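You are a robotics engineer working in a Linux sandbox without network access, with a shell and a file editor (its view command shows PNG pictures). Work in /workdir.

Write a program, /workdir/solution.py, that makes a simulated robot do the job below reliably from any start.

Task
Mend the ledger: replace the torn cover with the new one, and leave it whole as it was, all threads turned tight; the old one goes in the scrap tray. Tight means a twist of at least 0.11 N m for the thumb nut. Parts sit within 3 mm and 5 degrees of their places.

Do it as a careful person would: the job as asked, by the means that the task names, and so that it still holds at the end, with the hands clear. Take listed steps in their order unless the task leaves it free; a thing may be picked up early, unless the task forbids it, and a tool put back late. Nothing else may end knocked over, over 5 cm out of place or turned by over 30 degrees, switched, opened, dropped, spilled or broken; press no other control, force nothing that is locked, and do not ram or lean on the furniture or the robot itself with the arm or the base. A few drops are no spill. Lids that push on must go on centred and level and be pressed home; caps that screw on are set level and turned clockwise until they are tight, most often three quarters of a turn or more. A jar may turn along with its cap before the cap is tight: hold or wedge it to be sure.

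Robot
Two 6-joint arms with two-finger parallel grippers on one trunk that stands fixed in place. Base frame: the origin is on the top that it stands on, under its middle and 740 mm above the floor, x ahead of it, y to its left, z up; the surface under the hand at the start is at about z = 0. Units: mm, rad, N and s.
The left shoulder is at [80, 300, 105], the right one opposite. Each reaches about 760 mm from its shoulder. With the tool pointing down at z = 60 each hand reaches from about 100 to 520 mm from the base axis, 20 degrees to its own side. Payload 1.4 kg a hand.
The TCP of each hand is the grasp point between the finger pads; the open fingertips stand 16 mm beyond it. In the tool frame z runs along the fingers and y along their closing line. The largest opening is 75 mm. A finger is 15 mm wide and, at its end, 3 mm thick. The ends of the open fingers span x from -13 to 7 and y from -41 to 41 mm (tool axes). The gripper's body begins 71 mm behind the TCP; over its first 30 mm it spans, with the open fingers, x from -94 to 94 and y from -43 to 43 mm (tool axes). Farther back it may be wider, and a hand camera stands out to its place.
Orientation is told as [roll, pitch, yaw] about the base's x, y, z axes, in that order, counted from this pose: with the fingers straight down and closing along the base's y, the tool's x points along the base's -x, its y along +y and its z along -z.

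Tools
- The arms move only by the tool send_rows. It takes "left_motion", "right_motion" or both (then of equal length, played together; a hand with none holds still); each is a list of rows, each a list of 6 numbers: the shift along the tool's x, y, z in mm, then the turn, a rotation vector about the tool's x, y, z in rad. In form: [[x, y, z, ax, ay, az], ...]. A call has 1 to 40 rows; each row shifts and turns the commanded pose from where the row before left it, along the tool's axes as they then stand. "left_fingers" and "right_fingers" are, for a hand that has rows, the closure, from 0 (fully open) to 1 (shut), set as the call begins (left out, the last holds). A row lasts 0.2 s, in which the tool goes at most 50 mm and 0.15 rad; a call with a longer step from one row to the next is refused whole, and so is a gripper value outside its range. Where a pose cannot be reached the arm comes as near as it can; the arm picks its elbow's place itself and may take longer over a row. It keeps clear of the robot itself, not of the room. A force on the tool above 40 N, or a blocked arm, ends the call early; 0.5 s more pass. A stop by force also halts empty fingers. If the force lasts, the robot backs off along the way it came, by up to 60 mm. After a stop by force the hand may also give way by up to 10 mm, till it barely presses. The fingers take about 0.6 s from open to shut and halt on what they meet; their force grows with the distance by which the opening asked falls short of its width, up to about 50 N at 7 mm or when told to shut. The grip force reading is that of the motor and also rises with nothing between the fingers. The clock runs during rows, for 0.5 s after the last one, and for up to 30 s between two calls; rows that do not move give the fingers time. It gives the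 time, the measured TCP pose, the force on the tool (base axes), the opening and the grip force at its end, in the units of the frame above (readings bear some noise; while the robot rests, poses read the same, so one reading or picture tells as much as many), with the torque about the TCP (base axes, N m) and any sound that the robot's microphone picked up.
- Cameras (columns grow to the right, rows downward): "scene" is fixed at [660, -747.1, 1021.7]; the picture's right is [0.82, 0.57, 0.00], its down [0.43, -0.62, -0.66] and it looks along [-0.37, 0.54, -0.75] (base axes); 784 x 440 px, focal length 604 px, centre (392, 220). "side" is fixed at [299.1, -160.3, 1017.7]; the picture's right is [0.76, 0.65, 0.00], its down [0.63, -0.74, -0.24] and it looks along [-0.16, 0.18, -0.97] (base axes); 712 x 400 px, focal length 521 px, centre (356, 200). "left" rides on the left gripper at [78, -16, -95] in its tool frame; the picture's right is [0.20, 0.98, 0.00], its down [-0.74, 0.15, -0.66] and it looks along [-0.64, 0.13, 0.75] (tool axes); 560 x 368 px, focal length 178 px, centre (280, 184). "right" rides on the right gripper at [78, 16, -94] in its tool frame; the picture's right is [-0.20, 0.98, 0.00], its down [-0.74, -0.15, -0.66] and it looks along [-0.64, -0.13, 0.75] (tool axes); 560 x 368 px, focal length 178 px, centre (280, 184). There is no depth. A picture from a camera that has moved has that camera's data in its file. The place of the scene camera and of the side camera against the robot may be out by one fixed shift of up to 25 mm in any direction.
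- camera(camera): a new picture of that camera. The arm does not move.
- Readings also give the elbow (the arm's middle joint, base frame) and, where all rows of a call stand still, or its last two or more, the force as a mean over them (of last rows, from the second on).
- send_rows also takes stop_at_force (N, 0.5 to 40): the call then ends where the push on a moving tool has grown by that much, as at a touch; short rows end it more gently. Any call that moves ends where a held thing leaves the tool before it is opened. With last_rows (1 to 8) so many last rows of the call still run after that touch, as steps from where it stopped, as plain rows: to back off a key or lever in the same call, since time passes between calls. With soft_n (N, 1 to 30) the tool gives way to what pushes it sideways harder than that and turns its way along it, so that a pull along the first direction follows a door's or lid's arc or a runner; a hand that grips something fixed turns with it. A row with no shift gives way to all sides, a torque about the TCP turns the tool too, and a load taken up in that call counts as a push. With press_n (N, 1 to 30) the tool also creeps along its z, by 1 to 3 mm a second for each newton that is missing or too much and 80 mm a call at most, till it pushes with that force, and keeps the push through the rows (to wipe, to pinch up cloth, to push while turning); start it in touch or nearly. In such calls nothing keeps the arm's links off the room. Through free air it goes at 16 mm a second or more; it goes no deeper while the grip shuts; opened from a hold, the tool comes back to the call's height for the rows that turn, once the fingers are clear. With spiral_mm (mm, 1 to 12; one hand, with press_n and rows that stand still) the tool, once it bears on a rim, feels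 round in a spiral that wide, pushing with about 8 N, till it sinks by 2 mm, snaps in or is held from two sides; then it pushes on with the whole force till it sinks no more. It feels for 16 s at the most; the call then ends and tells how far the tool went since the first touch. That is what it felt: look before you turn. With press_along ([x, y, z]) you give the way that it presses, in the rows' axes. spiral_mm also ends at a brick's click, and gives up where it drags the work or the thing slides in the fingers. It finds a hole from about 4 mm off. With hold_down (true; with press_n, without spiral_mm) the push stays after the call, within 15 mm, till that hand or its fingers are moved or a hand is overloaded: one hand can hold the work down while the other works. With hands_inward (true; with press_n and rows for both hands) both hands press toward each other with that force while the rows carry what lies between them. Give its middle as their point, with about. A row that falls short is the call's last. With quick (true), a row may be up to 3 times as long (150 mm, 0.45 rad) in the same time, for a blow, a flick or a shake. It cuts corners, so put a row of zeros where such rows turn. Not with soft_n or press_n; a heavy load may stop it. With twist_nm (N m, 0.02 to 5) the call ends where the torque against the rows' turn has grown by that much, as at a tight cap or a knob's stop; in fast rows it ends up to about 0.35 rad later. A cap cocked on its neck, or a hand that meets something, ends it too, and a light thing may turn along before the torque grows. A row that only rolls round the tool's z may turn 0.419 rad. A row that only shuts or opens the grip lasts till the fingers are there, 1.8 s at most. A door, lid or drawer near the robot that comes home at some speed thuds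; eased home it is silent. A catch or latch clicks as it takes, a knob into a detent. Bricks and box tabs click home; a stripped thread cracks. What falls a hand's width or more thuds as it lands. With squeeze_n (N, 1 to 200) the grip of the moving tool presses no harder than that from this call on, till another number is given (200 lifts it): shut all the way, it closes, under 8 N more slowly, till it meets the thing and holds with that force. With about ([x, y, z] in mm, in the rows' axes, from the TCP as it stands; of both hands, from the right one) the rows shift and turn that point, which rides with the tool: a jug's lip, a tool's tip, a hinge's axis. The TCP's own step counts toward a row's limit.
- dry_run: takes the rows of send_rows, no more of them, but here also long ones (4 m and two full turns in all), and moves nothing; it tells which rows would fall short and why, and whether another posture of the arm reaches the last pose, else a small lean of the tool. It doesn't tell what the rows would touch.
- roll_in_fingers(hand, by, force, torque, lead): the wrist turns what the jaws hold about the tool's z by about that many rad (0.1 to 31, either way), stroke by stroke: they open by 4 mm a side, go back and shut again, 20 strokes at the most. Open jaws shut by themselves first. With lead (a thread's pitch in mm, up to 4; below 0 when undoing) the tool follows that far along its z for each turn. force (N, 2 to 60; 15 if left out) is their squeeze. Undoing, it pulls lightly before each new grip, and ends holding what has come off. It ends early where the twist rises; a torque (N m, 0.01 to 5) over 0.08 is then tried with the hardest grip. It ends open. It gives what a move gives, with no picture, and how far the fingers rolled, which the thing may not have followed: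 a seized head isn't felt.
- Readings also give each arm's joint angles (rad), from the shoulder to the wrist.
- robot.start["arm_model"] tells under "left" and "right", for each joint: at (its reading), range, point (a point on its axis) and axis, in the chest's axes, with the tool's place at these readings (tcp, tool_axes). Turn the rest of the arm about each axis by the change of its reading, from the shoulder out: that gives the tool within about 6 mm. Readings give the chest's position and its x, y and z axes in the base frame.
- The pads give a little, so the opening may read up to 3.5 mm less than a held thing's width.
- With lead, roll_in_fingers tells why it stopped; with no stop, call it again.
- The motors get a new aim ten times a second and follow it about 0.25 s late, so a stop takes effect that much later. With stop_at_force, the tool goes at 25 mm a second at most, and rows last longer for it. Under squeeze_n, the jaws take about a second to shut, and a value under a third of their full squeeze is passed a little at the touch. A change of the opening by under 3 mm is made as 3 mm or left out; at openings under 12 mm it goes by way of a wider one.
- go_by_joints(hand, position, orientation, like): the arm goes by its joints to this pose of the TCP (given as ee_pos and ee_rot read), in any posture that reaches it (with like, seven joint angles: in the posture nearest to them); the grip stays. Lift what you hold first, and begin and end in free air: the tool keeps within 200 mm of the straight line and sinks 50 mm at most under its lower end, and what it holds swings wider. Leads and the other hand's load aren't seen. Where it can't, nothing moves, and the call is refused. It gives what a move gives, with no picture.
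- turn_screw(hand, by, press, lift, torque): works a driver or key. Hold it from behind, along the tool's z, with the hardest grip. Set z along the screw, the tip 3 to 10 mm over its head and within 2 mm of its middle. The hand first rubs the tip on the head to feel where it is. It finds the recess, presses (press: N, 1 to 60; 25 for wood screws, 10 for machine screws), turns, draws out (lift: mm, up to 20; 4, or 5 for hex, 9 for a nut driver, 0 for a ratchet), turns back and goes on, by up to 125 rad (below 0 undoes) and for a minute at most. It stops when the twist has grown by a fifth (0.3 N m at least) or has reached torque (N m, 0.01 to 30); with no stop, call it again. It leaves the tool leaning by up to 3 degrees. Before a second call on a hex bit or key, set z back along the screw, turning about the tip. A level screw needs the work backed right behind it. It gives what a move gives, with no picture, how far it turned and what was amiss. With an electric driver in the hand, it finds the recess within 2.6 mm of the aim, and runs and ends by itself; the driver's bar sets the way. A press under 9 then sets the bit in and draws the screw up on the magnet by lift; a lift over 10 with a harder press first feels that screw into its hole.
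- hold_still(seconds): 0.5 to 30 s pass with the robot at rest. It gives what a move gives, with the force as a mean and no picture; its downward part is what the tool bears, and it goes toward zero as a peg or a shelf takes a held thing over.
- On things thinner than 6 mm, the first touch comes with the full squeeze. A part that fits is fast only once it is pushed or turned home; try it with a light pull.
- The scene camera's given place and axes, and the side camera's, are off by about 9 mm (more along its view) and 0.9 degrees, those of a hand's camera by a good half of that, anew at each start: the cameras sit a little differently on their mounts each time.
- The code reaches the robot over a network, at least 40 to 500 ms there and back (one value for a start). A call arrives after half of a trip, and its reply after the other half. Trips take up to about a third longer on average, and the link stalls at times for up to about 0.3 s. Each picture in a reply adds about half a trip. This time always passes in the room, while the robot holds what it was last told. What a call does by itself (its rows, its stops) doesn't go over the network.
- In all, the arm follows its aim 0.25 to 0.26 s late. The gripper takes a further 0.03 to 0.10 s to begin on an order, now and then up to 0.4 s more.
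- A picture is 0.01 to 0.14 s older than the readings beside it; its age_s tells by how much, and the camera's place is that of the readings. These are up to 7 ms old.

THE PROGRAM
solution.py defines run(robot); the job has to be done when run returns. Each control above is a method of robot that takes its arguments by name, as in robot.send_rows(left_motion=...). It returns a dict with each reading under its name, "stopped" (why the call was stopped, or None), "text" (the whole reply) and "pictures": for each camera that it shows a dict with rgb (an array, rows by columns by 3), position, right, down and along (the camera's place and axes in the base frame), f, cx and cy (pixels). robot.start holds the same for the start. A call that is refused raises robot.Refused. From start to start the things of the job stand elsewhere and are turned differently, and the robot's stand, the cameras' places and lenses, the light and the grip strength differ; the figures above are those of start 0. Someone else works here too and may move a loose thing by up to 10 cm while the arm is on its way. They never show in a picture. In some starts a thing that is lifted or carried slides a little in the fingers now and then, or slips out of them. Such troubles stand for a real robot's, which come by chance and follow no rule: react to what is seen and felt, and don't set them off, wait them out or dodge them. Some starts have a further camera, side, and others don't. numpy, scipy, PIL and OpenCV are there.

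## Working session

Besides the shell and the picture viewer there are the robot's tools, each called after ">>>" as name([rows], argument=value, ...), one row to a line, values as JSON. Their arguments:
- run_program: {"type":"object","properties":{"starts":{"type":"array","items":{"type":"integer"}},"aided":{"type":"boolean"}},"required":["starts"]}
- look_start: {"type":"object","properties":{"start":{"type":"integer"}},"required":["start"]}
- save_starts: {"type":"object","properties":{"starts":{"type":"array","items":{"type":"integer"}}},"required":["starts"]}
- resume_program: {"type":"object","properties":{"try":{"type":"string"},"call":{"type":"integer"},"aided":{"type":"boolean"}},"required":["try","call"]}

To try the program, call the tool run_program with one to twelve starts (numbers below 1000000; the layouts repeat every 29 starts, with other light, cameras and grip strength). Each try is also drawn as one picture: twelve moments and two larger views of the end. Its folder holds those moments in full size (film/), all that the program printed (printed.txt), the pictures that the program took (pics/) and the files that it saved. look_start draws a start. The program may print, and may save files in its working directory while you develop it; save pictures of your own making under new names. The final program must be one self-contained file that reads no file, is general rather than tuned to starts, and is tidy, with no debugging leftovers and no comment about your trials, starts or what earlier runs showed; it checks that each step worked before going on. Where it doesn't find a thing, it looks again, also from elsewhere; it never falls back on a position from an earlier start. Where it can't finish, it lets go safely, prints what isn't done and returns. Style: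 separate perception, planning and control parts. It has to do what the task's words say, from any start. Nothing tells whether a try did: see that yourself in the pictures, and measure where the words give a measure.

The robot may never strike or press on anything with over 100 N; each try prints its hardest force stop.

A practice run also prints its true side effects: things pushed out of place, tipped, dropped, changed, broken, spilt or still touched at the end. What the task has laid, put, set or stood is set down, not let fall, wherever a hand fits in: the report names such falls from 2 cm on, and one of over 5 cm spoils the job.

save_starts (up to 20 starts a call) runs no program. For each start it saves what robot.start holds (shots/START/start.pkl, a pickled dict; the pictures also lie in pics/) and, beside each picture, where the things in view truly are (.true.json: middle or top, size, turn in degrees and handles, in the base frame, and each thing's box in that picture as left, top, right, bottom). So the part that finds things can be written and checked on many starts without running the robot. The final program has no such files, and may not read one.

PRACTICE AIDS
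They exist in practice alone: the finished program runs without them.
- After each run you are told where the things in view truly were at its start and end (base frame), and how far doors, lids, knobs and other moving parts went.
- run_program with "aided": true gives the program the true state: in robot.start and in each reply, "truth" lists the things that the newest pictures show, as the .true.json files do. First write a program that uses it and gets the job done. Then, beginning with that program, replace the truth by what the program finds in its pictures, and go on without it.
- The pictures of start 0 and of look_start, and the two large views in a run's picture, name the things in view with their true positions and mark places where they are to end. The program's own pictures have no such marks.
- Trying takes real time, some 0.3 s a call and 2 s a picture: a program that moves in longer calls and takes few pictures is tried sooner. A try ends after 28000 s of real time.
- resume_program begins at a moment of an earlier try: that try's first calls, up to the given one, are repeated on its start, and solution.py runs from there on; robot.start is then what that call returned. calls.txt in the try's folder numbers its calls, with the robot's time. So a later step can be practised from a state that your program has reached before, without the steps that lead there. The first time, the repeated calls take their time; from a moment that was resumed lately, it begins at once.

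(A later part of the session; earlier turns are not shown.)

>>> run_program(starts=[13,14,15,16,17,19,20,21,22,23,24,25], aided=true)

```text
start 13: the program ran to its end; ended at 1045 s after 372 calls; force stops 0; side effects: none; picture: runs/027_start13/film.png
truly, at the start (base frame, mm): post-bound ledger middle [261.0, -31.0, 23.0], turned 79.0 degrees; new cover middle [270.0, -308.0, 6.0], turned 108.0 degrees; thumb nut middle [343.0, 24.0, 46.0], turned 79.0 degrees; thumb nut middle [206.0, 50.0, 46.0], turned 79.0 degrees; torn cover middle [261.0, -31.0, 33.0], turned 79.0 degrees; scrap top [255.0, 245.0, 4.0], turned 90.0 degrees; scrap tray middle [255.0, 245.0, 14.0], turned 90.0 degrees; pocket volume middle [255.0, -484.0, 62.0], turned 90.0 degrees; pocket volume middle [255.0, -538.0, 62.0], turned 90.0 degrees; sorting stand middle [255.0, -565.0, 19.0], turned 90.0 degrees; pocket volume middle [255.0, -592.0, 62.0], turned -90.0 degrees; pocket volume middle [255.0, -646.0, 62.0], turned 90.0 degrees
truly, at the end (base frame, mm): post-bound ledger middle [257.0, -26.0, 23.0], turned 79.0 degrees; new cover middle [257.0, -26.0, 33.0], turned 79.0 degrees; thumb nut middle [338.0, 29.0, 46.0], turned -160.0 degrees; thumb nut middle [201.0, 55.0, 46.0], turned 91.0 degrees; torn cover middle [257.0, 240.0, 10.0], turned 90.0 degrees; scrap top [255.0, 245.0, 4.0], turned 90.0 degrees; pocket volume middle [255.0, -484.0, 62.0], turned 90.0 degrees; scrap tray middle [255.0, 245.0, 14.0], turned 90.0 degrees; pocket volume middle [255.0, -538.0, 62.0], turned 90.0 degrees; pocket volume middle [255.0, -592.0, 62.0], turned -90.0 degrees; sorting stand middle [255.0, -565.0, 19.0], turned 90.0 degrees; pocket volume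 middle [255.0, -646.0, 62.0], turned 90.0 degrees
The ledger is mended.
calls 373 sim 1045 real 910 troubles 0

start 14: the program ran to its end; ended at 1061 s after 352 calls; force stops 0; side effects: none; picture: runs/027_start14/film.png
truly, at the start (base frame, mm): post-bound ledger middle [206.0, 76.0, 23.0], turned 89.0 degrees; new cover middle [328.0, -194.0, 6.0], turned 30.0 degrees; thumb nut middle [278.0, 144.0, 46.0], turned 89.0 degrees; thumb nut middle [138.0, 147.0, 46.0], turned 89.0 degrees; torn cover middle [206.0, 76.0, 33.0], turned 89.0 degrees; scrap top [305.0, 295.0, 4.0], turned 90.0 degrees; scrap tray middle [305.0, 295.0, 14.0], turned 90.0 degrees; pocket volume middle [305.0, -434.0, 62.0], turned 90.0 degrees; pocket volume middle [305.0, -488.0, 62.0], turned 90.0 degrees; sorting stand middle [305.0, -515.0, 19.0], turned 90.0 degrees; pocket volume middle [305.0, -542.0, 62.0], turned -90.0 degrees; pocket volume middle [305.0, -596.0, 62.0], turned 90.0 degrees
truly, at the end (base frame, mm): post-bound ledger middle [212.0, 82.0, 23.0], turned 89.0 degrees; new cover middle [212.0, 81.0, 33.0], turned 88.0 degrees; thumb nut middle [283.0, 149.0, 46.0], turned 97.0 degrees; thumb nut middle [143.0, 153.0, 46.0], turned 174.0 degrees; torn cover middle [301.0, 291.0, 10.0], turned 90.0 degrees; scrap top [305.0, 295.0, 4.0], turned 90.0 degrees; pocket volume middle [305.0, -434.0, 62.0], turned 90.0 degrees; scrap tray middle [305.0, 295.0, 14.0], turned 90.0 degrees; pocket volume middle [305.0, -488.0, 62.0], turned 90.0 degrees; pocket volume middle [305.0, -542.0, 62.0], turned -90.0 degrees; sorting stand middle [305.0, -515.0, 19.0], turned 90.0 degrees; pocket volume middle [305.0, -596.0, 62.0], turned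 90.0 degrees; teak book case middle [285.0, -760.0, 40.0], turned 90.0 degrees
The ledger is mended.
calls 353 sim 1061 real 983 troubles 0

start 15: the program ran to its end; ended at 1212 s after 429 calls; force stops 0; side effects: none; picture: runs/027_start15/film.png
truly, at the start (base frame, mm): post-bound ledger middle [344.0, 53.0, 23.0], turned 105.0 degrees; new cover middle [274.0, -251.0, 6.0], turned 87.0 degrees; thumb nut middle [393.0, 138.0, 46.0], turned 105.0 degrees; thumb nut middle [258.0, 101.0, 46.0], turned 105.0 degrees; torn cover middle [344.0, 53.0, 33.0], turned 105.0 degrees; scrap top [305.0, 295.0, 4.0], turned 90.0 degrees; scrap tray middle [305.0, 295.0, 14.0], turned 90.0 degrees; pocket volume middle [305.0, -434.0, 62.0], turned 90.0 degrees; pocket volume middle [305.0, -488.0, 62.0], turned 90.0 degrees; sorting stand middle [305.0, -515.0, 19.0], turned 90.0 degrees; pocket volume middle [305.0, -542.0, 62.0], turned -90.0 degrees; pocket volume middle [305.0, -596.0, 62.0], turned 90.0 degrees
truly, at the end (base frame, mm): post-bound ledger middle [351.0, 52.0, 23.0], turned 104.0 degrees; new cover middle [350.0, 51.0, 33.0], turned 104.0 degrees; thumb nut middle [401.0, 136.0, 46.0], turned -125.0 degrees; thumb nut middle [266.0, 102.0, 46.0], turned 141.0 degrees; torn cover middle [305.0, 291.0, 10.0], turned 90.0 degrees; scrap top [305.0, 295.0, 4.0], turned 90.0 degrees; pocket volume middle [305.0, -434.0, 62.0], turned 90.0 degrees; pocket volume middle [305.0, -488.0, 62.0], turned 90.0 degrees; scrap tray middle [305.0, 295.0, 14.0], turned 90.0 degrees; pocket volume middle [305.0, -542.0, 62.0], turned -90.0 degrees; sorting stand middle [305.0, -515.0, 19.0], turned 90.0 degrees; pocket volume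 middle [305.0, -596.0, 62.0], turned 90.0 degrees; teak book case middle [285.0, -760.0, 40.0], turned 90.0 degrees
the thumb nut is not where it was
The ledger is mended.
calls 430 sim 1212 real 1071 troubles 1

start 16: the program ran to its end; ended at 1008 s after 352 calls; force stops 0; side effects: none; picture: runs/027_start16/film.png
truly, at the start (base frame, mm): post-bound ledger middle [242.0, -7.0, 23.0], turned 114.0 degrees; new cover middle [302.0, -238.0, 6.0], turned 90.0 degrees; thumb nut middle [277.0, 85.0, 46.0], turned 114.0 degrees; thumb nut middle [150.0, 28.0, 46.0], turned 114.0 degrees; torn cover middle [242.0, -7.0, 33.0], turned 114.0 degrees; scrap top [305.0, 295.0, 4.0], turned 90.0 degrees; scrap tray middle [305.0, 295.0, 14.0], turned 90.0 degrees; pocket volume middle [305.0, -434.0, 62.0], turned 90.0 degrees; pocket volume middle [305.0, -488.0, 62.0], turned 90.0 degrees; sorting stand middle [305.0, -515.0, 19.0], turned 90.0 degrees; pocket volume middle [305.0, -542.0, 62.0], turned -90.0 degrees; pocket volume middle [305.0, -596.0, 62.0], turned 90.0 degrees
truly, at the end (base frame, mm): post-bound ledger middle [243.0, -11.0, 23.0], turned 115.0 degrees; new cover middle [243.0, -11.0, 33.0], turned 115.0 degrees; thumb nut middle [278.0, 82.0, 46.0], turned -122.0 degrees; thumb nut middle [151.0, 23.0, 46.0], turned -145.0 degrees; torn cover middle [302.0, 291.0, 10.0], turned 90.0 degrees; scrap top [305.0, 295.0, 4.0], turned 90.0 degrees; pocket volume middle [305.0, -434.0, 62.0], turned 90.0 degrees; pocket volume middle [305.0, -488.0, 62.0], turned 90.0 degrees; scrap tray middle [305.0, 295.0, 14.0], turned 90.0 degrees; pocket volume middle [305.0, -542.0, 62.0], turned -90.0 degrees; sorting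 stand middle [305.0, -515.0, 19.0], turned 90.0 degrees; pocket volume middle [305.0, -596.0, 62.0], turned 90.0 degrees; teak book case middle [285.0, -760.0, 40.0], turned 90.0 degrees
The ledger is mended.
calls 353 sim 1008 real 886 troubles 0

start 17: the program ran to its end; ended at 1213 s after 437 calls; force stops 0; side effects: none; picture: runs/027_start17/film.png
truly, at the start (base frame, mm): post-bound ledger middle [219.0, -31.0, 23.0], turned 100.0 degrees; new cover middle [312.0, -334.0, 6.0], turned 24.0 degrees; thumb nut middle [276.0, 50.0, 46.0], turned 100.0 degrees; thumb nut middle [138.0, 25.0, 46.0], turned 100.0 degrees; torn cover middle [219.0, -31.0, 33.0], turned 100.0 degrees; scrap top [305.0, 195.0, 4.0], turned 90.0 degrees; scrap tray middle [305.0, 195.0, 14.0], turned 90.0 degrees; pocket volume middle [305.0, -534.0, 62.0], turned 90.0 degrees; pocket volume middle [305.0, -588.0, 62.0], turned 90.0 degrees; sorting stand middle [305.0, -615.0, 19.0], turned 90.0 degrees; pocket volume middle [305.0, -642.0, 62.0], turned -90.0 degrees; pocket volume middle [305.0, -696.0, 62.0], turned 90.0 degrees
truly, at the end (base frame, mm): post-bound ledger middle [223.0, -31.0, 23.0], turned 99.0 degrees; new cover middle [224.0, -31.0, 33.0], turned 99.0 degrees; thumb nut middle [282.0, 49.0, 46.0], turned -126.0 degrees; thumb nut middle [143.0, 27.0, 46.0], turned 165.0 degrees; torn cover middle [304.0, 190.0, 10.0], turned 90.0 degrees; scrap top [305.0, 195.0, 4.0], turned 90.0 degrees; pocket volume middle [305.0, -534.0, 62.0], turned 90.0 degrees; scrap tray middle [305.0, 195.0, 14.0], turned 90.0 degrees; pocket volume middle [305.0, -588.0, 62.0], turned 90.0 degrees; sorting stand middle [305.0, -615.0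, 19.0], turned 90.0 degrees; pocket volume middle [305.0, -642.0, 62.0], turned -90.0 degrees; pocket volume middle [305.0, -696.0, 62.0], turned 90.0 degrees
the nut does not take on its thread
The ledger is mended.
calls 438 sim 1213 real 1095 troubles 1

start 19: the program ran to its end; ended at 1139 s after 392 calls; force stops 0; side effects: none; picture: runs/027_start19/film.png
truly, at the start (base frame, mm): post-bound ledger middle [357.0, 42.0, 23.0], turned 95.0 degrees; new cover middle [283.0, -216.0, 6.0], turned 42.0 degrees; thumb nut middle [421.0, 117.0, 46.0], turned 95.0 degrees; thumb nut middle [282.0, 106.0, 46.0], turned 95.0 degrees; torn cover middle [357.0, 42.0, 33.0], turned 95.0 degrees; scrap top [305.0, 295.0, 4.0], turned 90.0 degrees; scrap tray middle [305.0, 295.0, 14.0], turned 90.0 degrees; pocket volume middle [305.0, -434.0, 62.0], turned 90.0 degrees; pocket volume middle [305.0, -488.0, 62.0], turned 90.0 degrees; sorting stand middle [305.0, -515.0, 19.0], turned 90.0 degrees; pocket volume middle [305.0, -542.0, 62.0], turned -90.0 degrees; pocket volume middle [305.0, -596.0, 62.0], turned 90.0 degrees
truly, at the end (base frame, mm): post-bound ledger middle [354.0, 45.0, 23.0], turned 96.0 degrees; new cover middle [355.0, 45.0, 33.0], turned 95.0 degrees; thumb nut middle [417.0, 121.0, 46.0], turned -142.0 degrees; thumb nut middle [278.0, 107.0, 46.0], turned -169.0 degrees; torn cover middle [305.0, 291.0, 10.0], turned 90.0 degrees; scrap top [305.0, 295.0, 4.0], turned 90.0 degrees; pocket volume middle [305.0, -434.0, 62.0], turned 90.0 degrees; pocket volume middle [305.0, -488.0, 62.0], turned 90.0 degrees; scrap tray middle [305.0, 295.0, 14.0], turned 90.0 degrees; pocket volume middle [305.0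, -542.0, 62.0], turned -90.0 degrees; sorting stand middle [305.0, -515.0, 19.0], turned 90.0 degrees; pocket volume middle [305.0, -596.0, 62.0], turned 90.0 degrees; teak book case middle [285.0, -760.0, 40.0], turned 90.0 degrees
the thumb nut is not where it was
The ledger is mended.
calls 393 sim 1139 real 987 troubles 1

start 20: the program ran to its end; ended at 729 s after 307 calls; force stops 0; side effects: none; picture: runs/027_start20/film.png
truly, at the start (base frame, mm): post-bound ledger middle [279.0, 6.0, 23.0], turned 91.0 degrees; new cover middle [280.0, -255.0, 6.0], turned 116.0 degrees; thumb nut middle [349.0, 76.0, 46.0], turned 91.0 degrees; thumb nut middle [209.0, 75.0, 46.0], turned 91.0 degrees; torn cover middle [279.0, 6.0, 33.0], turned 91.0 degrees; scrap top [305.0, 295.0, 4.0], turned 90.0 degrees; scrap tray middle [305.0, 295.0, 14.0], turned 90.0 degrees; pocket volume middle [305.0, -434.0, 62.0], turned 90.0 degrees; pocket volume middle [305.0, -488.0, 62.0], turned 90.0 degrees; sorting stand middle [305.0, -515.0, 19.0], turned 90.0 degrees; pocket volume middle [305.0, -542.0, 62.0], turned -90.0 degrees; pocket volume middle [305.0, -596.0, 62.0], turned 90.0 degrees
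truly, at the end (base frame, mm): post-bound ledger middle [279.0, 5.0, 23.0], turned 91.0 degrees; new cover middle [280.0, -255.0, 6.0], turned 116.0 degrees; thumb nut middle [348.0, 76.0, 46.0], turned 91.0 degrees; thumb nut middle [193.0, 135.0, 12.0], turned -178.0 degrees; torn cover middle [279.0, 6.0, 33.0], turned 91.0 degrees; scrap top [305.0, 295.0, 4.0], turned 90.0 degrees; pocket volume middle [305.0, -434.0, 62.0], turned 90.0 degrees; pocket volume middle [305.0, -488.0, 62.0], turned 90.0 degrees; scrap tray middle [305.0, 295.0, 14.0], turned 90.0 degrees; pocket volume middle [305.0, -542.0, 62.0], turned -90.0 degrees; sorting stand middle [305.0, -515.0, 19.0], turned 90.0 degrees; pocket volume middle [305.0, -596.0, 62.0], turned 90.0 degrees; teak book case middle [285.0, -760.0, 40.0], turned 90.0 degrees
the thumb nut slipped from the left hand
the thumb nut is nowhere to be seen
no hand can take the thumb nut
the thumb nut is not where it was
no hand can take the thumb nut
no hand can take the thumb nut
the thumb nut is not where it was
no hand can take the thumb nut
no hand can take the thumb nut
no hand can take the thumb nut
Not done: the torn cover is not in the scrap tray; the new cover is not on the ledger; the thumb nuts are not both tight on the new cover
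calls 308 sim 728 real 492 troubles 10

start 21: the program ran to its end; ended at 1159 s after 445 calls; force stops 0; side effects: none; picture: runs/027_start21/film.png
truly, at the start (base frame, mm): post-bound ledger middle [313.0, 140.0, 23.0], turned 96.0 degrees; new cover middle [228.0, -138.0, 6.0], turned -17.0 degrees; thumb nut middle [375.0, 217.0, 46.0], turned 96.0 degrees; thumb nut middle [236.0, 202.0, 46.0], turned 96.0 degrees; torn cover middle [313.0, 140.0, 33.0], turned 96.0 degrees; scrap top [305.0, 395.0, 4.0], turned 90.0 degrees; pocket volume middle [305.0, -334.0, 62.0], turned 90.0 degrees; scrap tray middle [305.0, 395.0, 14.0], turned 90.0 degrees; pocket volume middle [305.0, -388.0, 62.0], turned 90.0 degrees; sorting stand middle [305.0, -415.0, 19.0], turned 90.0 degrees; pocket volume middle [305.0, -442.0, 62.0], turned -90.0 degrees; pocket volume middle [305.0, -496.0, 62.0], turned 90.0 degrees
truly, at the end (base frame, mm): post-bound ledger middle [307.0, 143.0, 23.0], turned 98.0 degrees; new cover middle [307.0, 143.0, 33.0], turned 99.0 degrees; thumb nut middle [366.0, 222.0, 46.0], turned -135.0 degrees; thumb nut middle [227.0, 201.0, 46.0], turned -160.0 degrees; torn cover middle [305.0, 392.0, 10.0], turned 90.0 degrees; scrap top [305.0, 395.0, 4.0], turned 90.0 degrees; pocket volume middle [305.0, -334.0, 62.0], turned 90.0 degrees; pocket volume middle [305.0, -388.0, 62.0], turned 90.0 degrees; pocket volume middle [305.0, -442.0, 62.0], turned -90.0 degrees; sorting stand middle [305.0, -415.0, 19.0], turned 90.0 degrees; scrap tray middle [305.0, 395.0, 14.0], turned 90.0 degrees; pocket volume middle [305.0, -496.0, 62.0], turned 90.0 degrees; teak book case middle [285.0, -660.0, 40.0], turned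 90.0 degrees; picture card middle [-4.0, -660.0, 133.0], turned 90.0 degrees
the new cover is not where it was
the new cover slipped from the left hand
The ledger is mended.
calls 446 sim 1159 real 1004 troubles 2

start 22: the program ran to its end; ended at 1009 s after 359 calls; force stops 0; side effects: none; picture: runs/027_start22/film.png
truly, at the start (base frame, mm): post-bound ledger middle [259.0, 0.0, 23.0], turned 106.0 degrees; new cover middle [281.0, -277.0, 6.0], turned 174.0 degrees; thumb nut middle [308.0, 86.0, 46.0], turned 106.0 degrees; thumb nut middle [173.0, 48.0, 46.0], turned 106.0 degrees; torn cover middle [259.0, 0.0, 33.0], turned 106.0 degrees; scrap top [255.0, 245.0, 4.0], turned 90.0 degrees; scrap tray middle [255.0, 245.0, 14.0], turned 90.0 degrees; pocket volume middle [255.0, -484.0, 62.0], turned 90.0 degrees; pocket volume middle [255.0, -538.0, 62.0], turned 90.0 degrees; sorting stand middle [255.0, -565.0, 19.0], turned 90.0 degrees; pocket volume middle [255.0, -592.0, 62.0], turned -90.0 degrees; pocket volume middle [255.0, -646.0, 62.0], turned 90.0 degrees
truly, at the end (base frame, mm): post-bound ledger middle [260.0, 0.0, 23.0], turned 107.0 degrees; new cover middle [260.0, 0.0, 33.0], turned 107.0 degrees; thumb nut middle [307.0, 87.0, 46.0], turned -140.0 degrees; thumb nut middle [173.0, 47.0, 46.0], turned -76.0 degrees; torn cover middle [253.0, 250.0, 10.0], turned -90.0 degrees; scrap top [255.0, 245.0, 4.0], turned 90.0 degrees; pocket volume middle [255.0, -484.0, 62.0], turned 90.0 degrees; scrap tray middle [255.0, 245.0, 14.0], turned 90.0 degrees; pocket volume middle [255.0, -538.0, 62.0], turned 90.0 degrees; pocket volume middle [255.0, -592.0, 62.0], turned -90.0 degrees; sorting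 stand middle [255.0, -565.0, 19.0], turned 90.0 degrees; pocket volume middle [255.0, -646.0, 62.0], turned 90.0 degrees
The ledger is mended.
calls 360 sim 1009 real 897 troubles 0

start 23: the program ran to its end; ended at 1065 s after 373 calls; force stops 0; side effects: none; picture: runs/027_start23/film.png
truly, at the start (base frame, mm): post-bound ledger middle [193.0, -13.0, 23.0], turned 71.0 degrees; new cover middle [264.0, -289.0, 6.0], turned -86.0 degrees; thumb nut middle [282.0, 31.0, 46.0], turned 71.0 degrees; thumb nut middle [149.0, 76.0, 46.0], turned 71.0 degrees; torn cover middle [193.0, -12.0, 33.0], turned 71.0 degrees; scrap top [255.0, 245.0, 4.0], turned 90.0 degrees; scrap tray middle [255.0, 245.0, 14.0], turned 90.0 degrees; pocket volume middle [255.0, -484.0, 62.0], turned 90.0 degrees; pocket volume middle [255.0, -538.0, 62.0], turned 90.0 degrees; sorting stand middle [255.0, -565.0, 19.0], turned 90.0 degrees; pocket volume middle [255.0, -592.0, 62.0], turned -90.0 degrees; pocket volume middle [255.0, -646.0, 62.0], turned 90.0 degrees
truly, at the end (base frame, mm): post-bound ledger middle [197.0, -6.0, 23.0], turned 70.0 degrees; new cover middle [197.0, -6.0, 33.0], turned 69.0 degrees; thumb nut middle [287.0, 35.0, 46.0], turned -171.0 degrees; thumb nut middle [156.0, 84.0, 46.0], turned 170.0 degrees; torn cover middle [253.0, 244.0, 10.0], turned 89.0 degrees; scrap top [254.0, 247.0, 4.0], turned 89.0 degrees; pocket volume middle [255.0, -484.0, 62.0], turned 90.0 degrees; scrap tray middle [254.0, 247.0, 14.0], turned 89.0 degrees; pocket volume middle [255.0, -538.0, 62.0], turned 90.0 degrees; pocket volume middle [255.0, -592.0, 62.0], turned -90.0 degrees; sorting stand middle [255.0, -565.0, 19.0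], turned 90.0 degrees; pocket volume middle [255.0, -646.0, 62.0], turned 90.0 degrees
The ledger is mended.
calls 374 sim 1065 real 917 troubles 0

start 24: the program ran to its end; ended at 1184 s after 497 calls; force stops 0; side effects: none; picture: runs/027_start24/film.png
truly, at the start (base frame, mm): post-bound ledger middle [248.0, -26.0, 23.0], turned 97.0 degrees; new cover middle [281.0, -291.0, 6.0], turned 23.0 degrees; thumb nut middle [309.0, 51.0, 46.0], turned 97.0 degrees; thumb nut middle [170.0, 34.0, 46.0], turned 97.0 degrees; torn cover middle [248.0, -26.0, 33.0], turned 97.0 degrees; scrap top [305.0, 195.0, 4.0], turned 90.0 degrees; scrap tray middle [305.0, 195.0, 14.0], turned 90.0 degrees; pocket volume middle [305.0, -534.0, 62.0], turned 90.0 degrees; pocket volume middle [305.0, -588.0, 62.0], turned 90.0 degrees; sorting stand middle [305.0, -615.0, 19.0], turned 90.0 degrees; pocket volume middle [305.0, -642.0, 62.0], turned -90.0 degrees; pocket volume middle [305.0, -696.0, 62.0], turned 90.0 degrees
truly, at the end (base frame, mm): post-bound ledger middle [248.0, -21.0, 23.0], turned 97.0 degrees; new cover middle [248.0, -21.0, 33.0], turned 96.0 degrees; thumb nut middle [415.0, 32.0, 7.0], turned 150.0 degrees; thumb nut middle [44.0, 154.0, 7.0], turned 99.0 degrees; torn cover middle [304.0, 191.0, 10.0], turned 90.0 degrees; scrap top [305.0, 195.0, 4.0], turned 90.0 degrees; pocket volume middle [305.0, -534.0, 62.0], turned 90.0 degrees; scrap tray middle [305.0, 195.0, 14.0], turned 90.0 degrees; pocket volume middle [305.0, -588.0, 62.0], turned 90.0 degrees; sorting stand middle [305.0, -615.0, 19.0], turned 90.0 degrees; pocket volume middle [305.0, -642.0, 62.0], turned -90.0 degrees; pocket volume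 middle [305.0, -696.0, 62.0], turned 90.0 degrees
the hand was pushed off the nut's middle
the thumb nut is not where it was
no hand can take the thumb nut
no hand can take the thumb nut
no hand can take the thumb nut
no hand can take the thumb nut
no hand can take the thumb nut
no hand can take the thumb nut
no hand can take the thumb nut
Not done: the thumb nuts are not both tight on the new cover
calls 498 sim 1184 real 911 troubles 9

start 25: the program ran to its end; ended at 1032 s after 398 calls; force stops 0; side effects: none; picture: runs/027_start25/film.png
truly, at the start (base frame, mm): post-bound ledger middle [240.0, -37.0, 23.0], turned 82.0 degrees; new cover middle [283.0, -293.0, 6.0], turned 56.0 degrees; thumb nut middle [319.0, 22.0, 46.0], turned 82.0 degrees; thumb nut middle [180.0, 41.0, 46.0], turned 82.0 degrees; torn cover middle [240.0, -37.0, 33.0], turned 82.0 degrees; scrap top [305.0, 195.0, 4.0], turned 90.0 degrees; scrap tray middle [305.0, 195.0, 14.0], turned 90.0 degrees; pocket volume middle [305.0, -534.0, 62.0], turned 90.0 degrees; pocket volume middle [305.0, -588.0, 62.0], turned 90.0 degrees; sorting stand middle [305.0, -615.0, 19.0], turned 90.0 degrees; pocket volume middle [305.0, -642.0, 62.0], turned -90.0 degrees
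truly, at the end (base frame, mm): post-bound ledger middle [240.0, -30.0, 23.0], turned 81.0 degrees; new cover middle [239.0, -30.0, 33.0], turned 81.0 degrees; thumb nut middle [320.0, 27.0, 46.0], turned -149.0 degrees; thumb nut middle [182.0, 50.0, 46.0], turned 43.0 degrees; torn cover middle [304.0, 192.0, 10.0], turned 90.0 degrees; scrap top [305.0, 195.0, 4.0], turned 90.0 degrees; pocket volume middle [305.0, -534.0, 62.0], turned 90.0 degrees; scrap tray middle [305.0, 195.0, 14.0], turned 90.0 degrees; pocket volume middle [305.0, -588.0, 62.0], turned 90.0 degrees; sorting stand middle [305.0, -615.0, 19.0], turned 90.0 degrees; pocket volume middle [305.0, -642.0, 62.0], turned -90.0 degrees; pocket volume middle [305.0, -696.0, 62.0], turned 90.0 degrees
the new cover slipped from the right hand
The ledger is mended.
calls 399 sim 1032 real 921 troubles 1
```

```bash
cd /workdir; grep -nE "STEP|!!" runs/027_start20/trace.txt | head -20; awk '$1>=80 && $1<=175' runs/027_start20/trace.txt | cut -c1-210 | head -120
```

```text
1:  0 STEP survey at call 0
28: 22 STEP take_nut_off at call 22
70: 74 !! trouble the thumb nut slipped from the left hand
73: 76 STEP recover_nut at call 76
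98:127 !! trouble the thumb nut is nowhere to be seen
101:128 STEP recover_nut at call 128
111:143 !! trouble no hand can take the thumb nut
114:144 STEP recover_nut at call 144
140:190 !! trouble the thumb nut is not where it was
143:192 STEP recover_nut at call 192
153:206 !! trouble no hand can take the thumb nut
156:207 STEP recover_nut at call 207
168:226 !! trouble no hand can take the thumb nut
171:227 STEP recover_nut at call 227
184:244 !! trouble the thumb nut is not where it was
187:246 STEP recover_nut at call 246
199:265 !! trouble no hand can take the thumb nut
202:266 STEP recover_nut at call 266
214:285 !! trouble no hand can take the thumb nut
217:286 STEP recover_nut at call 286
 81 sight l thumb nut False   0/0.00 17/0.77 
 85 sight l thumb nut False   0/0.00 13/0.62 
 87 sight l thumb nut False   0/0.00 12/0.55 
 89 sight l thumb nut False   0/0.00 
 91 sight l thumb nut False   0/0.00 12/0.67 
 94 sight l thumb nut False   0/0.00 
 96 sight l thumb nut False   0/0.00 19/0.79 
 98 sight l thumb nut False   0/0.00 16/0.70 
100 sight l thumb nut False   0/0.00 13/0.57 
103 sight r thumb nut False   0/0.00 17/0.71 10/0.67 
105 sight r thumb nut False   0/0.00 13/0.54 
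108 sight l thumb nut False   0/0.00 
110 sight l thumb nut False   0/0.00 
112 sight l thumb nut False   0/0.00 6/0.60 
114 sight l thumb nut False   0/0.00 19/0.79 
116 sight l thumb nut False   0/0.00 17/0.71 
119 sight r thumb nut False   0/0.00 13/0.57 17/0.71 
121 sight r thumb nut False   0/0.00 16/0.70 
123 sight r thumb nut False   0/0.00 
125 sight r thumb nut False   0/0.00 
127 sight r thumb nut False   0/0.00 19/0.79 21/0.91 
127 !! trouble the thumb nut is nowhere to be seen
127 == clear_hands t=336
128   send r {'opening': 75.0} (235.3 -247.9 157.8 y12.9 t2.1) lag [0.3 0.8 0.2 | 0.3 -0.0 -0.1] F [0.68 0.58 0.54] M [ 0.    0.   -0.02] w 75.0 
128 STEP recover_nut at call 128
128 == find t=338 thumb nut
131 sight l thumb nut False   0/0.00 12/0.60 
133 sight l thumb nut False   0/0.00 17/0.77 
137 sight l thumb nut False   0/0.00 11/0.52 
139 sight l thumb nut False   0/0.00 12/0.60 
141 sight l thumb nut False   0/0.00 
143 sight l thumb nut True  (184.9 139.6 -6.3 y0.0 t0.0) 0/0.00 14/0.82 <348 76 39 y91 t0> <193 135 -4 y-178 t90>
143 == recover_nut t=373 0
143 == pick_nut t=373 thumb nut
143 !! trouble no hand can take the thumb nut
143 == clear_hands t=373
144   send l {'opening': 42} (379.4 101.9 106.1 y43.4 t0.1) lag [2.3 1.0 -0.8 | -0.1 0.2 0.8] F [-1.13  0.57 -0.41] M [-0.01 -0.06  0.  ] w 41.9 
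144 STEP recover_nut at call 144
144 == find t=375 thumb nut
146 sight l thumb nut False   13/0.59 17/0.74 
148 sight l thumb nut False   14/0.64 13/0.59 
152 sight l thumb nut False   12/0.60 14/0.70 
154 sight l thumb nut False   11/0.55 12/0.57 
156 sight l thumb nut False   0/0.00 
158 sight l thumb nut False   12/0.71 12/0.71 
161 sight l thumb nut False   0/0.00 
163 sight l thumb nut False   19/0.79 18/0.75 
165 sight l thumb nut False   15/0.65 15/0.68 
167 sight l thumb nut False   14/0.61 10/0.45 
170 sight r thumb nut False   0/0.00 6/0.60 18/0.75 
172 sight r thumb nut False   0/0.00 0/0.00 16/0.70 
175 sight l thumb nut False   0/0.00 
```

```bash
cd /workdir; sed -n 55,76p runs/027_start20/trace.txt | cut -c1-230; echo; grep -nE "STEP|!!" runs/027_start24/trace.txt | head -20; grep -nE "STEP|!!" runs/027_start17/trace.txt | head -20; cat dev/q7.py dev/show.py
```

```text
 60   send l {} (208.1 73.3 62.4 y58.2 t0.4) lag [0.7 0.3 4.6 | -0.5 0.0 -0.1] F [-0.94  0.62 -4.02] M [-0.17 -0.17  0.  ] w 23.0 
 61 comes_up False (208.3 73.1 62.1 y58.2 t0.4) [-0.7  0.4  1.5] <348 76 39 y91 t0> <209 74 44 y116 t0>
 63 sight l torn cover True  (278.7 4.5 27.0 y90.0 t0.0) 111/0.97 <279 6 27 y91 t0>
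 63 nut on post 44.2 exp 44.1 <348 76 39 y91 t0> <209 74 44 y116 t0>
 65   send l {'opening': 0, 'twist_nm': 0.11} (208.6 73.4 62.6 y57.7 t0.4) lag [0.0 0.0 -0.2 | -0.4 0.3 0.2] F [ 0.7 -1.4  1.5] M [-0.06 -0.13 -0.03] w 22.7 
 66   send l {} (208.6 73.5 62.8 y58.0 t0.5) lag [0.4 0.2 4.6 | -0.5 0.1 0.1] F [-0.06 -0.15 -4.02] M [-0.1  -0.04 -0.03] w 22.7 
 67 comes_up False (209.0 73.1 62.5 y58.0 t0.4) [ 1.  -0.7  2.5] <348 76 39 y91 t0> <208 74 45 y-15 t0>
 69   send l {'opening': 0, 'twist_nm': 0.11} (208.7 72.9 62.0 y58.0 t0.5) lag [0.3 -0.4 0.8 | -0.6 0.2 -0.1] F [ 1.7 -0.5  1.2] M [ 0.01 -0.02 -0.07] w 22.8 
 70   send l {} (208.1 73.6 63.9 y58.4 t0.5) lag [0.3 0.6 3.7 | -0.6 0.1 -0.3] F [-0.16  0.01 -1.48] M [-0.05 -0.04 -0.01] w 22.8 
 71   send l {} (207.5 74.2 67.8 y58.4 t0.7) lag [-0.1 1.3 2.8 | -0.7 0.1 -0.5] F [ 0.21  0.14 -1.01] M [-0.04  0.   -0.01] w 22.8 
 71 comes_up True (207.5 74.2 67.8 y58.4 t0.7) [ 0.21  0.14 -1.01] <348 76 39 y91 t0> <208 75 51 y-147 t1>
 71 == put_aside t=220 left
 71 == carry t=220 left
 73 held thumb nut [-0.3 -0.3 0.1 | 0.0 -0.0 -0.0] <348 76 39 y91 t0> <207 76 57 y-146 t1>
 73   settled [-0.4 1.5 -0.5 | -0.6 0.1 -0.5]
 74 !! trouble the thumb nut slipped from the left hand
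 74 == clear_hands t=225
 75   send l {'opening': 42} (187.0 95.2 73.9 y25.9 t0.3) lag [-0.4 0.2 0.1 | -0.1 0.1 -0.1] F [-0.19  0.25 -0.05] M [ 0.03  0.02 -0.03] w 41.9 
 76 STEP recover_nut at call 76
 76 == find t=228 thumb nut
 76   reset [-0.1 0.6 2.5 | -0.5 0.1 0.1]
 79 sight l thumb nut False   0/0.00 14/0.67 

1:  0 STEP survey at call 0
28: 22 STEP take_nut_off at call 22
77: 81 STEP take_nut_off at call 81
124:135 STEP scrap_torn_cover at call 135
148:161 STEP fit_new_cover at call 161
179:207 STEP put_nut_on at call 207
208:253 !! trouble the hand was pushed off the nut's middle
222:267 STEP put_nut_on at call 267
233:277 !! trouble the thumb nut is not where it was
236:279 STEP put_nut_on at call 279
254:311 !! trouble no hand can take the thumb nut
256:311 STEP put_nut_on at call 311
274:342 !! trouble no hand can take the thumb nut
276:342 STEP put_nut_on at call 342
294:373 !! trouble no hand can take the thumb nut
296:373 STEP put_nut_on at call 373
314:404 !! trouble no hand can take the thumb nut
316:404 STEP put_nut_on at call 404
334:435 !! trouble no hand can take the thumb nut
336:435 STEP put_nut_on at call 435
1:  0 STEP survey at call 0
28: 22 STEP take_nut_off at call 22
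78: 84 STEP take_nut_off at call 84
124:135 STEP scrap_torn_cover at call 135
148:158 STEP fit_new_cover at call 158
180:205 STEP put_nut_on at call 205
226:268 !! trouble the nut does not take on its thread
239:280 STEP put_nut_on at call 280
284:358 STEP put_nut_on at call 358
327:427 STEP check_work at call 427
336:435 STEP None at call 435
from lib import *
ims=[];lab=[]
for run,calls in (('023_start6',(131,133,135,141,148,370,372,379)),('023_start7',(303,305,313,318)),('023_start6',(83,286,288,125))):
    L=load(run);F=pickle.load(open(f'/workdir/runs/{run}/fits.pkl','rb'))
    for c in calls:
        fs=[f for f in F if f['call']==c and len(f['edges']['points'])==48]
        if not fs: continue
        f=max(fs,key=lambda f:f['matched']);p=Picture(list(L[c][2]['pictures'].values())[0]);u=p.project(apply(f['pose'],(0,0,8))).astype(int)
        im=np.pad(p.rgb,((60,60),(60,60),(0,0)))[u[1]+24:u[1]+96,u[0]+24:u[0]+96]
        ims.append(cv2.resize(im.astype(np.uint8)[:,:,::-1],None,fx=4,fy=4,interpolation=cv2.INTER_CUBIC));lab.append(f'{run[9:]}:{c} r{np.linalg.norm(f["pose"][:3,3]):.0f}')
mont(ims,'/workdir/view/m.png',5,1,lab)
"""show.py DIR call[:k] ... draws the fits made on those calls (best, or k-th)."""
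from lib import *
def fits_of(d):
    d=glob.glob(f'/workdir/runs/{d}*')[0] if d!='rp' else '/workdir/dev/rp'
    return pickle.load(open(d+'/log.pkl','rb')),pickle.load(open(d+'/fits.pkl','rb'))
def rebuild(L,f):
    p=Picture(list(L[f['call']][2]['pictures'].values())[0]);p.hidden=np.unpackbits(f['hidden']).reshape(p.hidden.shape);p.pose=f['cam']
    o=Outline();o.pieces=[0]*len(f['edges']['points']);o.blocks=f['blocks'];o.__dict__['edges']=Edges(**f['edges']);return o,p
if __name__=='__main__':
    L,F=fits_of(sys.argv[1]);ims=[];lab=[];zoom=float(os.environ.get('Z',1)) if (os:=__import__('os')) else 1
    for a in sys.argv[2:]:
        c,*k=a.split(':');fs=[f for f in F if f['call']==int(c)]
        if not fs: im=np.asarray(list(L[int(c)][2]['pictures'].values())[0]['rgb'])[:,:,::-1].copy();ims.append(im[:250] if im.shape[1]==560 else cv2.resize(im,(445,250)));lab.append(a);continue
        f=fs[int(k[0])] if k else max(fs,key=lambda f:f['matched']*f['share']);o,p=rebuild(L,f)
        crop=(0,0,560,250) if zoom==1 else (280-280/zoom,max(0,120-125/zoom),280+280/zoom,max(0,120-125/zoom)+250/zoom)
        ims.append(draw(o,p,f['pose'],zoom*1.0,.9,crop));lab.append(f"{a} {f['matched']}/{f['share']:.2f}")
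    mont(ims,'/workdir/view/m.png',3 if len(ims)>4 else 2,1,lab)
```

```bash
cd /workdir; sed -n 179,256p runs/027_start24/trace.txt | cut -c1-250
```

```text
207 STEP put_nut_on at call 207
207 == put_nut_on t=583 0
208 == pick_nut t=588 thumb nut
208 == close_in t=588 left thumb nut
209   send l {'opening': 40.0} (100.0 114.1 82.5 y-77.8 t0.7) lag [0.4 0.6 -0.6 | -0.2 0.1 -0.3] F [ 0.93 -1.38  0.73] M [0.02 0.   0.01] w 40.3 
211 sight l thumb nut True  (99.7 110.8 0.0 y-78.6 t0.0) 24/1.00 <415 32 0 y150 t0> <106 107 0 y94 t0>
213 sight l thumb nut True  (99.5 110.7 0.0 y-78.6 t0.0) 24/1.00 <415 32 0 y150 t0> <106 107 0 y94 t0>
214   settled [-0.4 0.1 -0.1 | 0.1 -0.1 -0.2]
216   send l {'opening': 0} (99.6 111.4 16.5 y-78.2 t0.2) lag [0.1 0.5 -0.3 | -0.1 0.1 0.1] F [0.15 0.09 1.06] M [ 0.02 -0.02  0.02] w 22.9 
216 == carry t=603 left
218 held thumb nut [-0.0 -0.2 1.4 | 0.0 -0.0 -0.0] <415 32 0 y150 t0> <106 108 11 y94 t0>
218   settled [1.8 -0.4 -1.1 | -0.0 0.4 0.1]
220 held thumb nut [-0.0 -0.1 1.0 | 0.0 -0.0 -0.0] <415 32 0 y150 t0> <169 42 57 y-9 t0>
220 sight l new cover True  (245.2 -15.4 27.0 y98.0 t0.0) 126/1.00 <248 -22 27 y97 t0>
222 held thumb nut [-0.2 -0.2 1.5 | 0.0 -0.0 -0.0] <415 32 0 y150 t0> <172 42 51 y-140 t0>
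230   settled [0.3 1.0 0.2 | -0.4 0.1 -0.1]
232   send l {'opening': 0, 'twist_nm': 0.11} (168.1 44.6 61.5 y178.5 t0.6) lag [1.1 0.1 -5.7 | -0.1 0.6 -0.3] F [-0.4  0.6  2.9] M [ 0.04 -0.04  0.01] w 22.9 
234   send l {} (167.8 44.3 62.3 y178.4 t0.6) lag [1.6 -0.4 1.6 | -0.1 0.6 0.1] F [-0.27  0.7  -1.54] M [-0.06 -0.05  0.01] w 22.9 
235   send l {} (166.7 44.4 65.0 y178.3 t0.4) lag [0.6 -0.6 2.0 | 0.1 0.2 0.2] F [-0.7   1.31 -1.28] M [ 0.   -0.03 -0.01] w 22.9 
236   send l {} (166.7 44.5 67.5 y178.3 t0.6) lag [0.4 -0.9 2.5 | 0.3 0.3 0.2] F [-0.17  0.11 -1.07] M [-0.03 -0.05  0.01] w 22.9 
236 comes_up True (166.7 44.5 67.5 y178.3 t0.6) [-0.17  0.11 -1.07] <415 32 0 y150 t0> <170 41 50 y-10 t6>
236 == carry t=645 left
238 held thumb nut [-0.4 -0.2 1.2 | 0.0 -0.0 -0.0] <415 32 0 y150 t0> <170 43 54 y-10 t6>
239   settled [-0.7 -0.2 -1.4 | 0.2 -0.2 0.0]
241 held thumb nut [-0.4 -0.2 1.1 | 0.0 -0.0 0.0] <415 32 0 y150 t0> <169 39 61 y-10 t6>
241 sight l new cover True  (244.9 -14.1 27.0 y97.1 t0.0) 126/1.00 <248 -20 27 y96 t0>
243 held thumb nut [-5.1 -1.4 7.6 | 0.0 -0.0 -0.0] <415 32 0 y150 t0> <174 43 53 y-141 t6>
251   settled [1.5 0.2 -1.0 | -0.0 0.3 -0.3]
253   send l {'opening': 0, 'twist_nm': 0.11} (157.9 35.6 56.2 y178.4 t2.3) lag [-5.6 10.9 -5.9 | -2.4 -1.0 -0.2] F [-0.9 -1.8  5.4] M [0.02 0.11 0.05] w 22.9 
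253 !! trouble the hand was pushed off the nut's middle
253 == clear_hands t=676
253 == put_aside t=676 left
253 == carry t=676 left
255 held thumb nut None <415 32 0 y150 t0> <162 33 49 y-7 t26>
256   settled [-0.5 -0.7 -1.2 | 0.2 -0.1 -0.2]
258 held thumb nut [-10.6 -2.1 11.4 | 0.0 -0.0 0.0] <415 32 0 y150 t0> <104 105 2 y97 t27>
258 == set_down t=688 left 42
261   settled [2.8 -1.0 -4.8 | 0.4 0.6 -0.3]
262   send l {'stop_at_force': 4} (99.1 109.1 16.9 y-77.8 t1.5) lag [4.9 -5.7 -18.4 | 1.3 0.8 -0.4] F [0.2 0.  0.2] M [ 0.04  0.03 -0.04] w 22.9 STOP row 3 (left hand): the force on the tool changed by as much as w
263   send l {'stop_at_force': 4} (99.4 108.1 16.8 y-77.9 t1.3) lag [3.8 -5.3 -18.2 | 1.3 0.5 -0.4] F [-1.2  2.6 -1.7] M [-0.04  0.    0.02] w 22.9 STOP row 2 (left hand): the force on the tool changed by as much as w
264   send l {'opening': 42} (97.0 107.4 17.1 y-77.7 t1.9) lag [3.8 -8.3 -18.8 | 2.1 0.5 -0.5] F [-0.96  0.8   0.65] M [-0.03  0.02  0.01] w 41.8 
266 sight l thumb nut True  (98.6 109.5 0.0 y-77.9 t0.0) 22/1.00 <415 32 0 y150 t0> <104 105 0 y102 t0>
267   send l {'opening': 42} (96.7 107.1 84.7 y-77.7 t2.8) lag [3.4 -4.4 -15.4 | 0.9 0.5 -0.2] F [-0.33 -0.07 -0.58] M [-0.03 -0.01  0.01] w 41.8 
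267 STEP put_nut_on at call 267
267 == find t=701 new cover
267   reset [3.4 -4.4 -15.4 | 0.9 0.5 -0.2]
271 sight r new cover True  (244.3 -14.2 27.0 y97.1 t0.0) 200/1.00 <248 -21 27 y96 t0>
271 == find t=712 thumb nut
274 sight l thumb nut True  (97.7 108.2 0.0 y-77.9 t0.0) 22/1.00 <415 32 0 y150 t0> <104 105 0 y102 t0>
274 == put_nut_on t=722 0
274 == pick_nut t=722 thumb nut
274 == close_in t=722 left thumb nut
275   send l {'opening': 40.0} (97.9 111.3 82.9 y-78.3 t0.4) lag [0.4 0.2 -0.8 | -0.0 -0.2 -0.3] F [-0.07 -0.32  0.36] M [ 0.   -0.01  0.  ] w 38.9 
277 sight l thumb nut True  (36.7 156.7 0.0 y8.4 t0.0) 3/0.12 22/1.00 <415 32 0 y150 t0> <44 154 0 y99 t0>
277 !! trouble the thumb nut is not where it was
277 == clear_hands t=728
278   send l {'opening': 42} (97.8 109.4 44.0 y-78.6 t0.4) lag [0.3 -0.1 -0.4 | -0.1 0.1 -0.2] F [ 0.55 -0.54  0.55] M [0.03 0.01 0.  ] w 41.8 
279 STEP put_nut_on at call 279
279 == find t=732 new cover
282 sight r new cover True  (244.5 -13.8 27.0 y97.1 t0.0) 195/0.98 <248 -21 27 y96 t0>
282 == find t=742 thumb nut
286 sight l thumb nut False   0/0.00 23/1.00 10/0.42 
288 sight l thumb nut False   0/0.00 22/1.00 15/0.65 
291 sight l thumb nut False   0/0.00 22/1.00 14/0.58 
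293 sight l thumb nut False   0/0.00 23/1.00 13/0.57 
295 sight l thumb nut False   0/0.00 23/0.96 
297 sight l thumb nut False   0/0.00 12/0.50 7/0.47 
299 sight l thumb nut False   0/0.00 16/1.00 
301 sight l thumb nut False   0/0.00 
303 sight l thumb nut False   0/0.00 
306 sight r thumb nut False   0/0.00 9/1.00 16/0.67 
308 sight r thumb nut False   0/0.00 
310 sight r thumb nut True  (37.8 156.3 0.0 y8.4 t0.0) 24/1.00 <415 32 0 y150 t0> <44 154 0 y99 t0>
311 == put_nut_on t=801 0
311 == pick_nut t=801 thumb nut
311 !! trouble no hand can take the thumb nut
311 == clear_hands t=801
311 STEP put_nut_on at call 311
```

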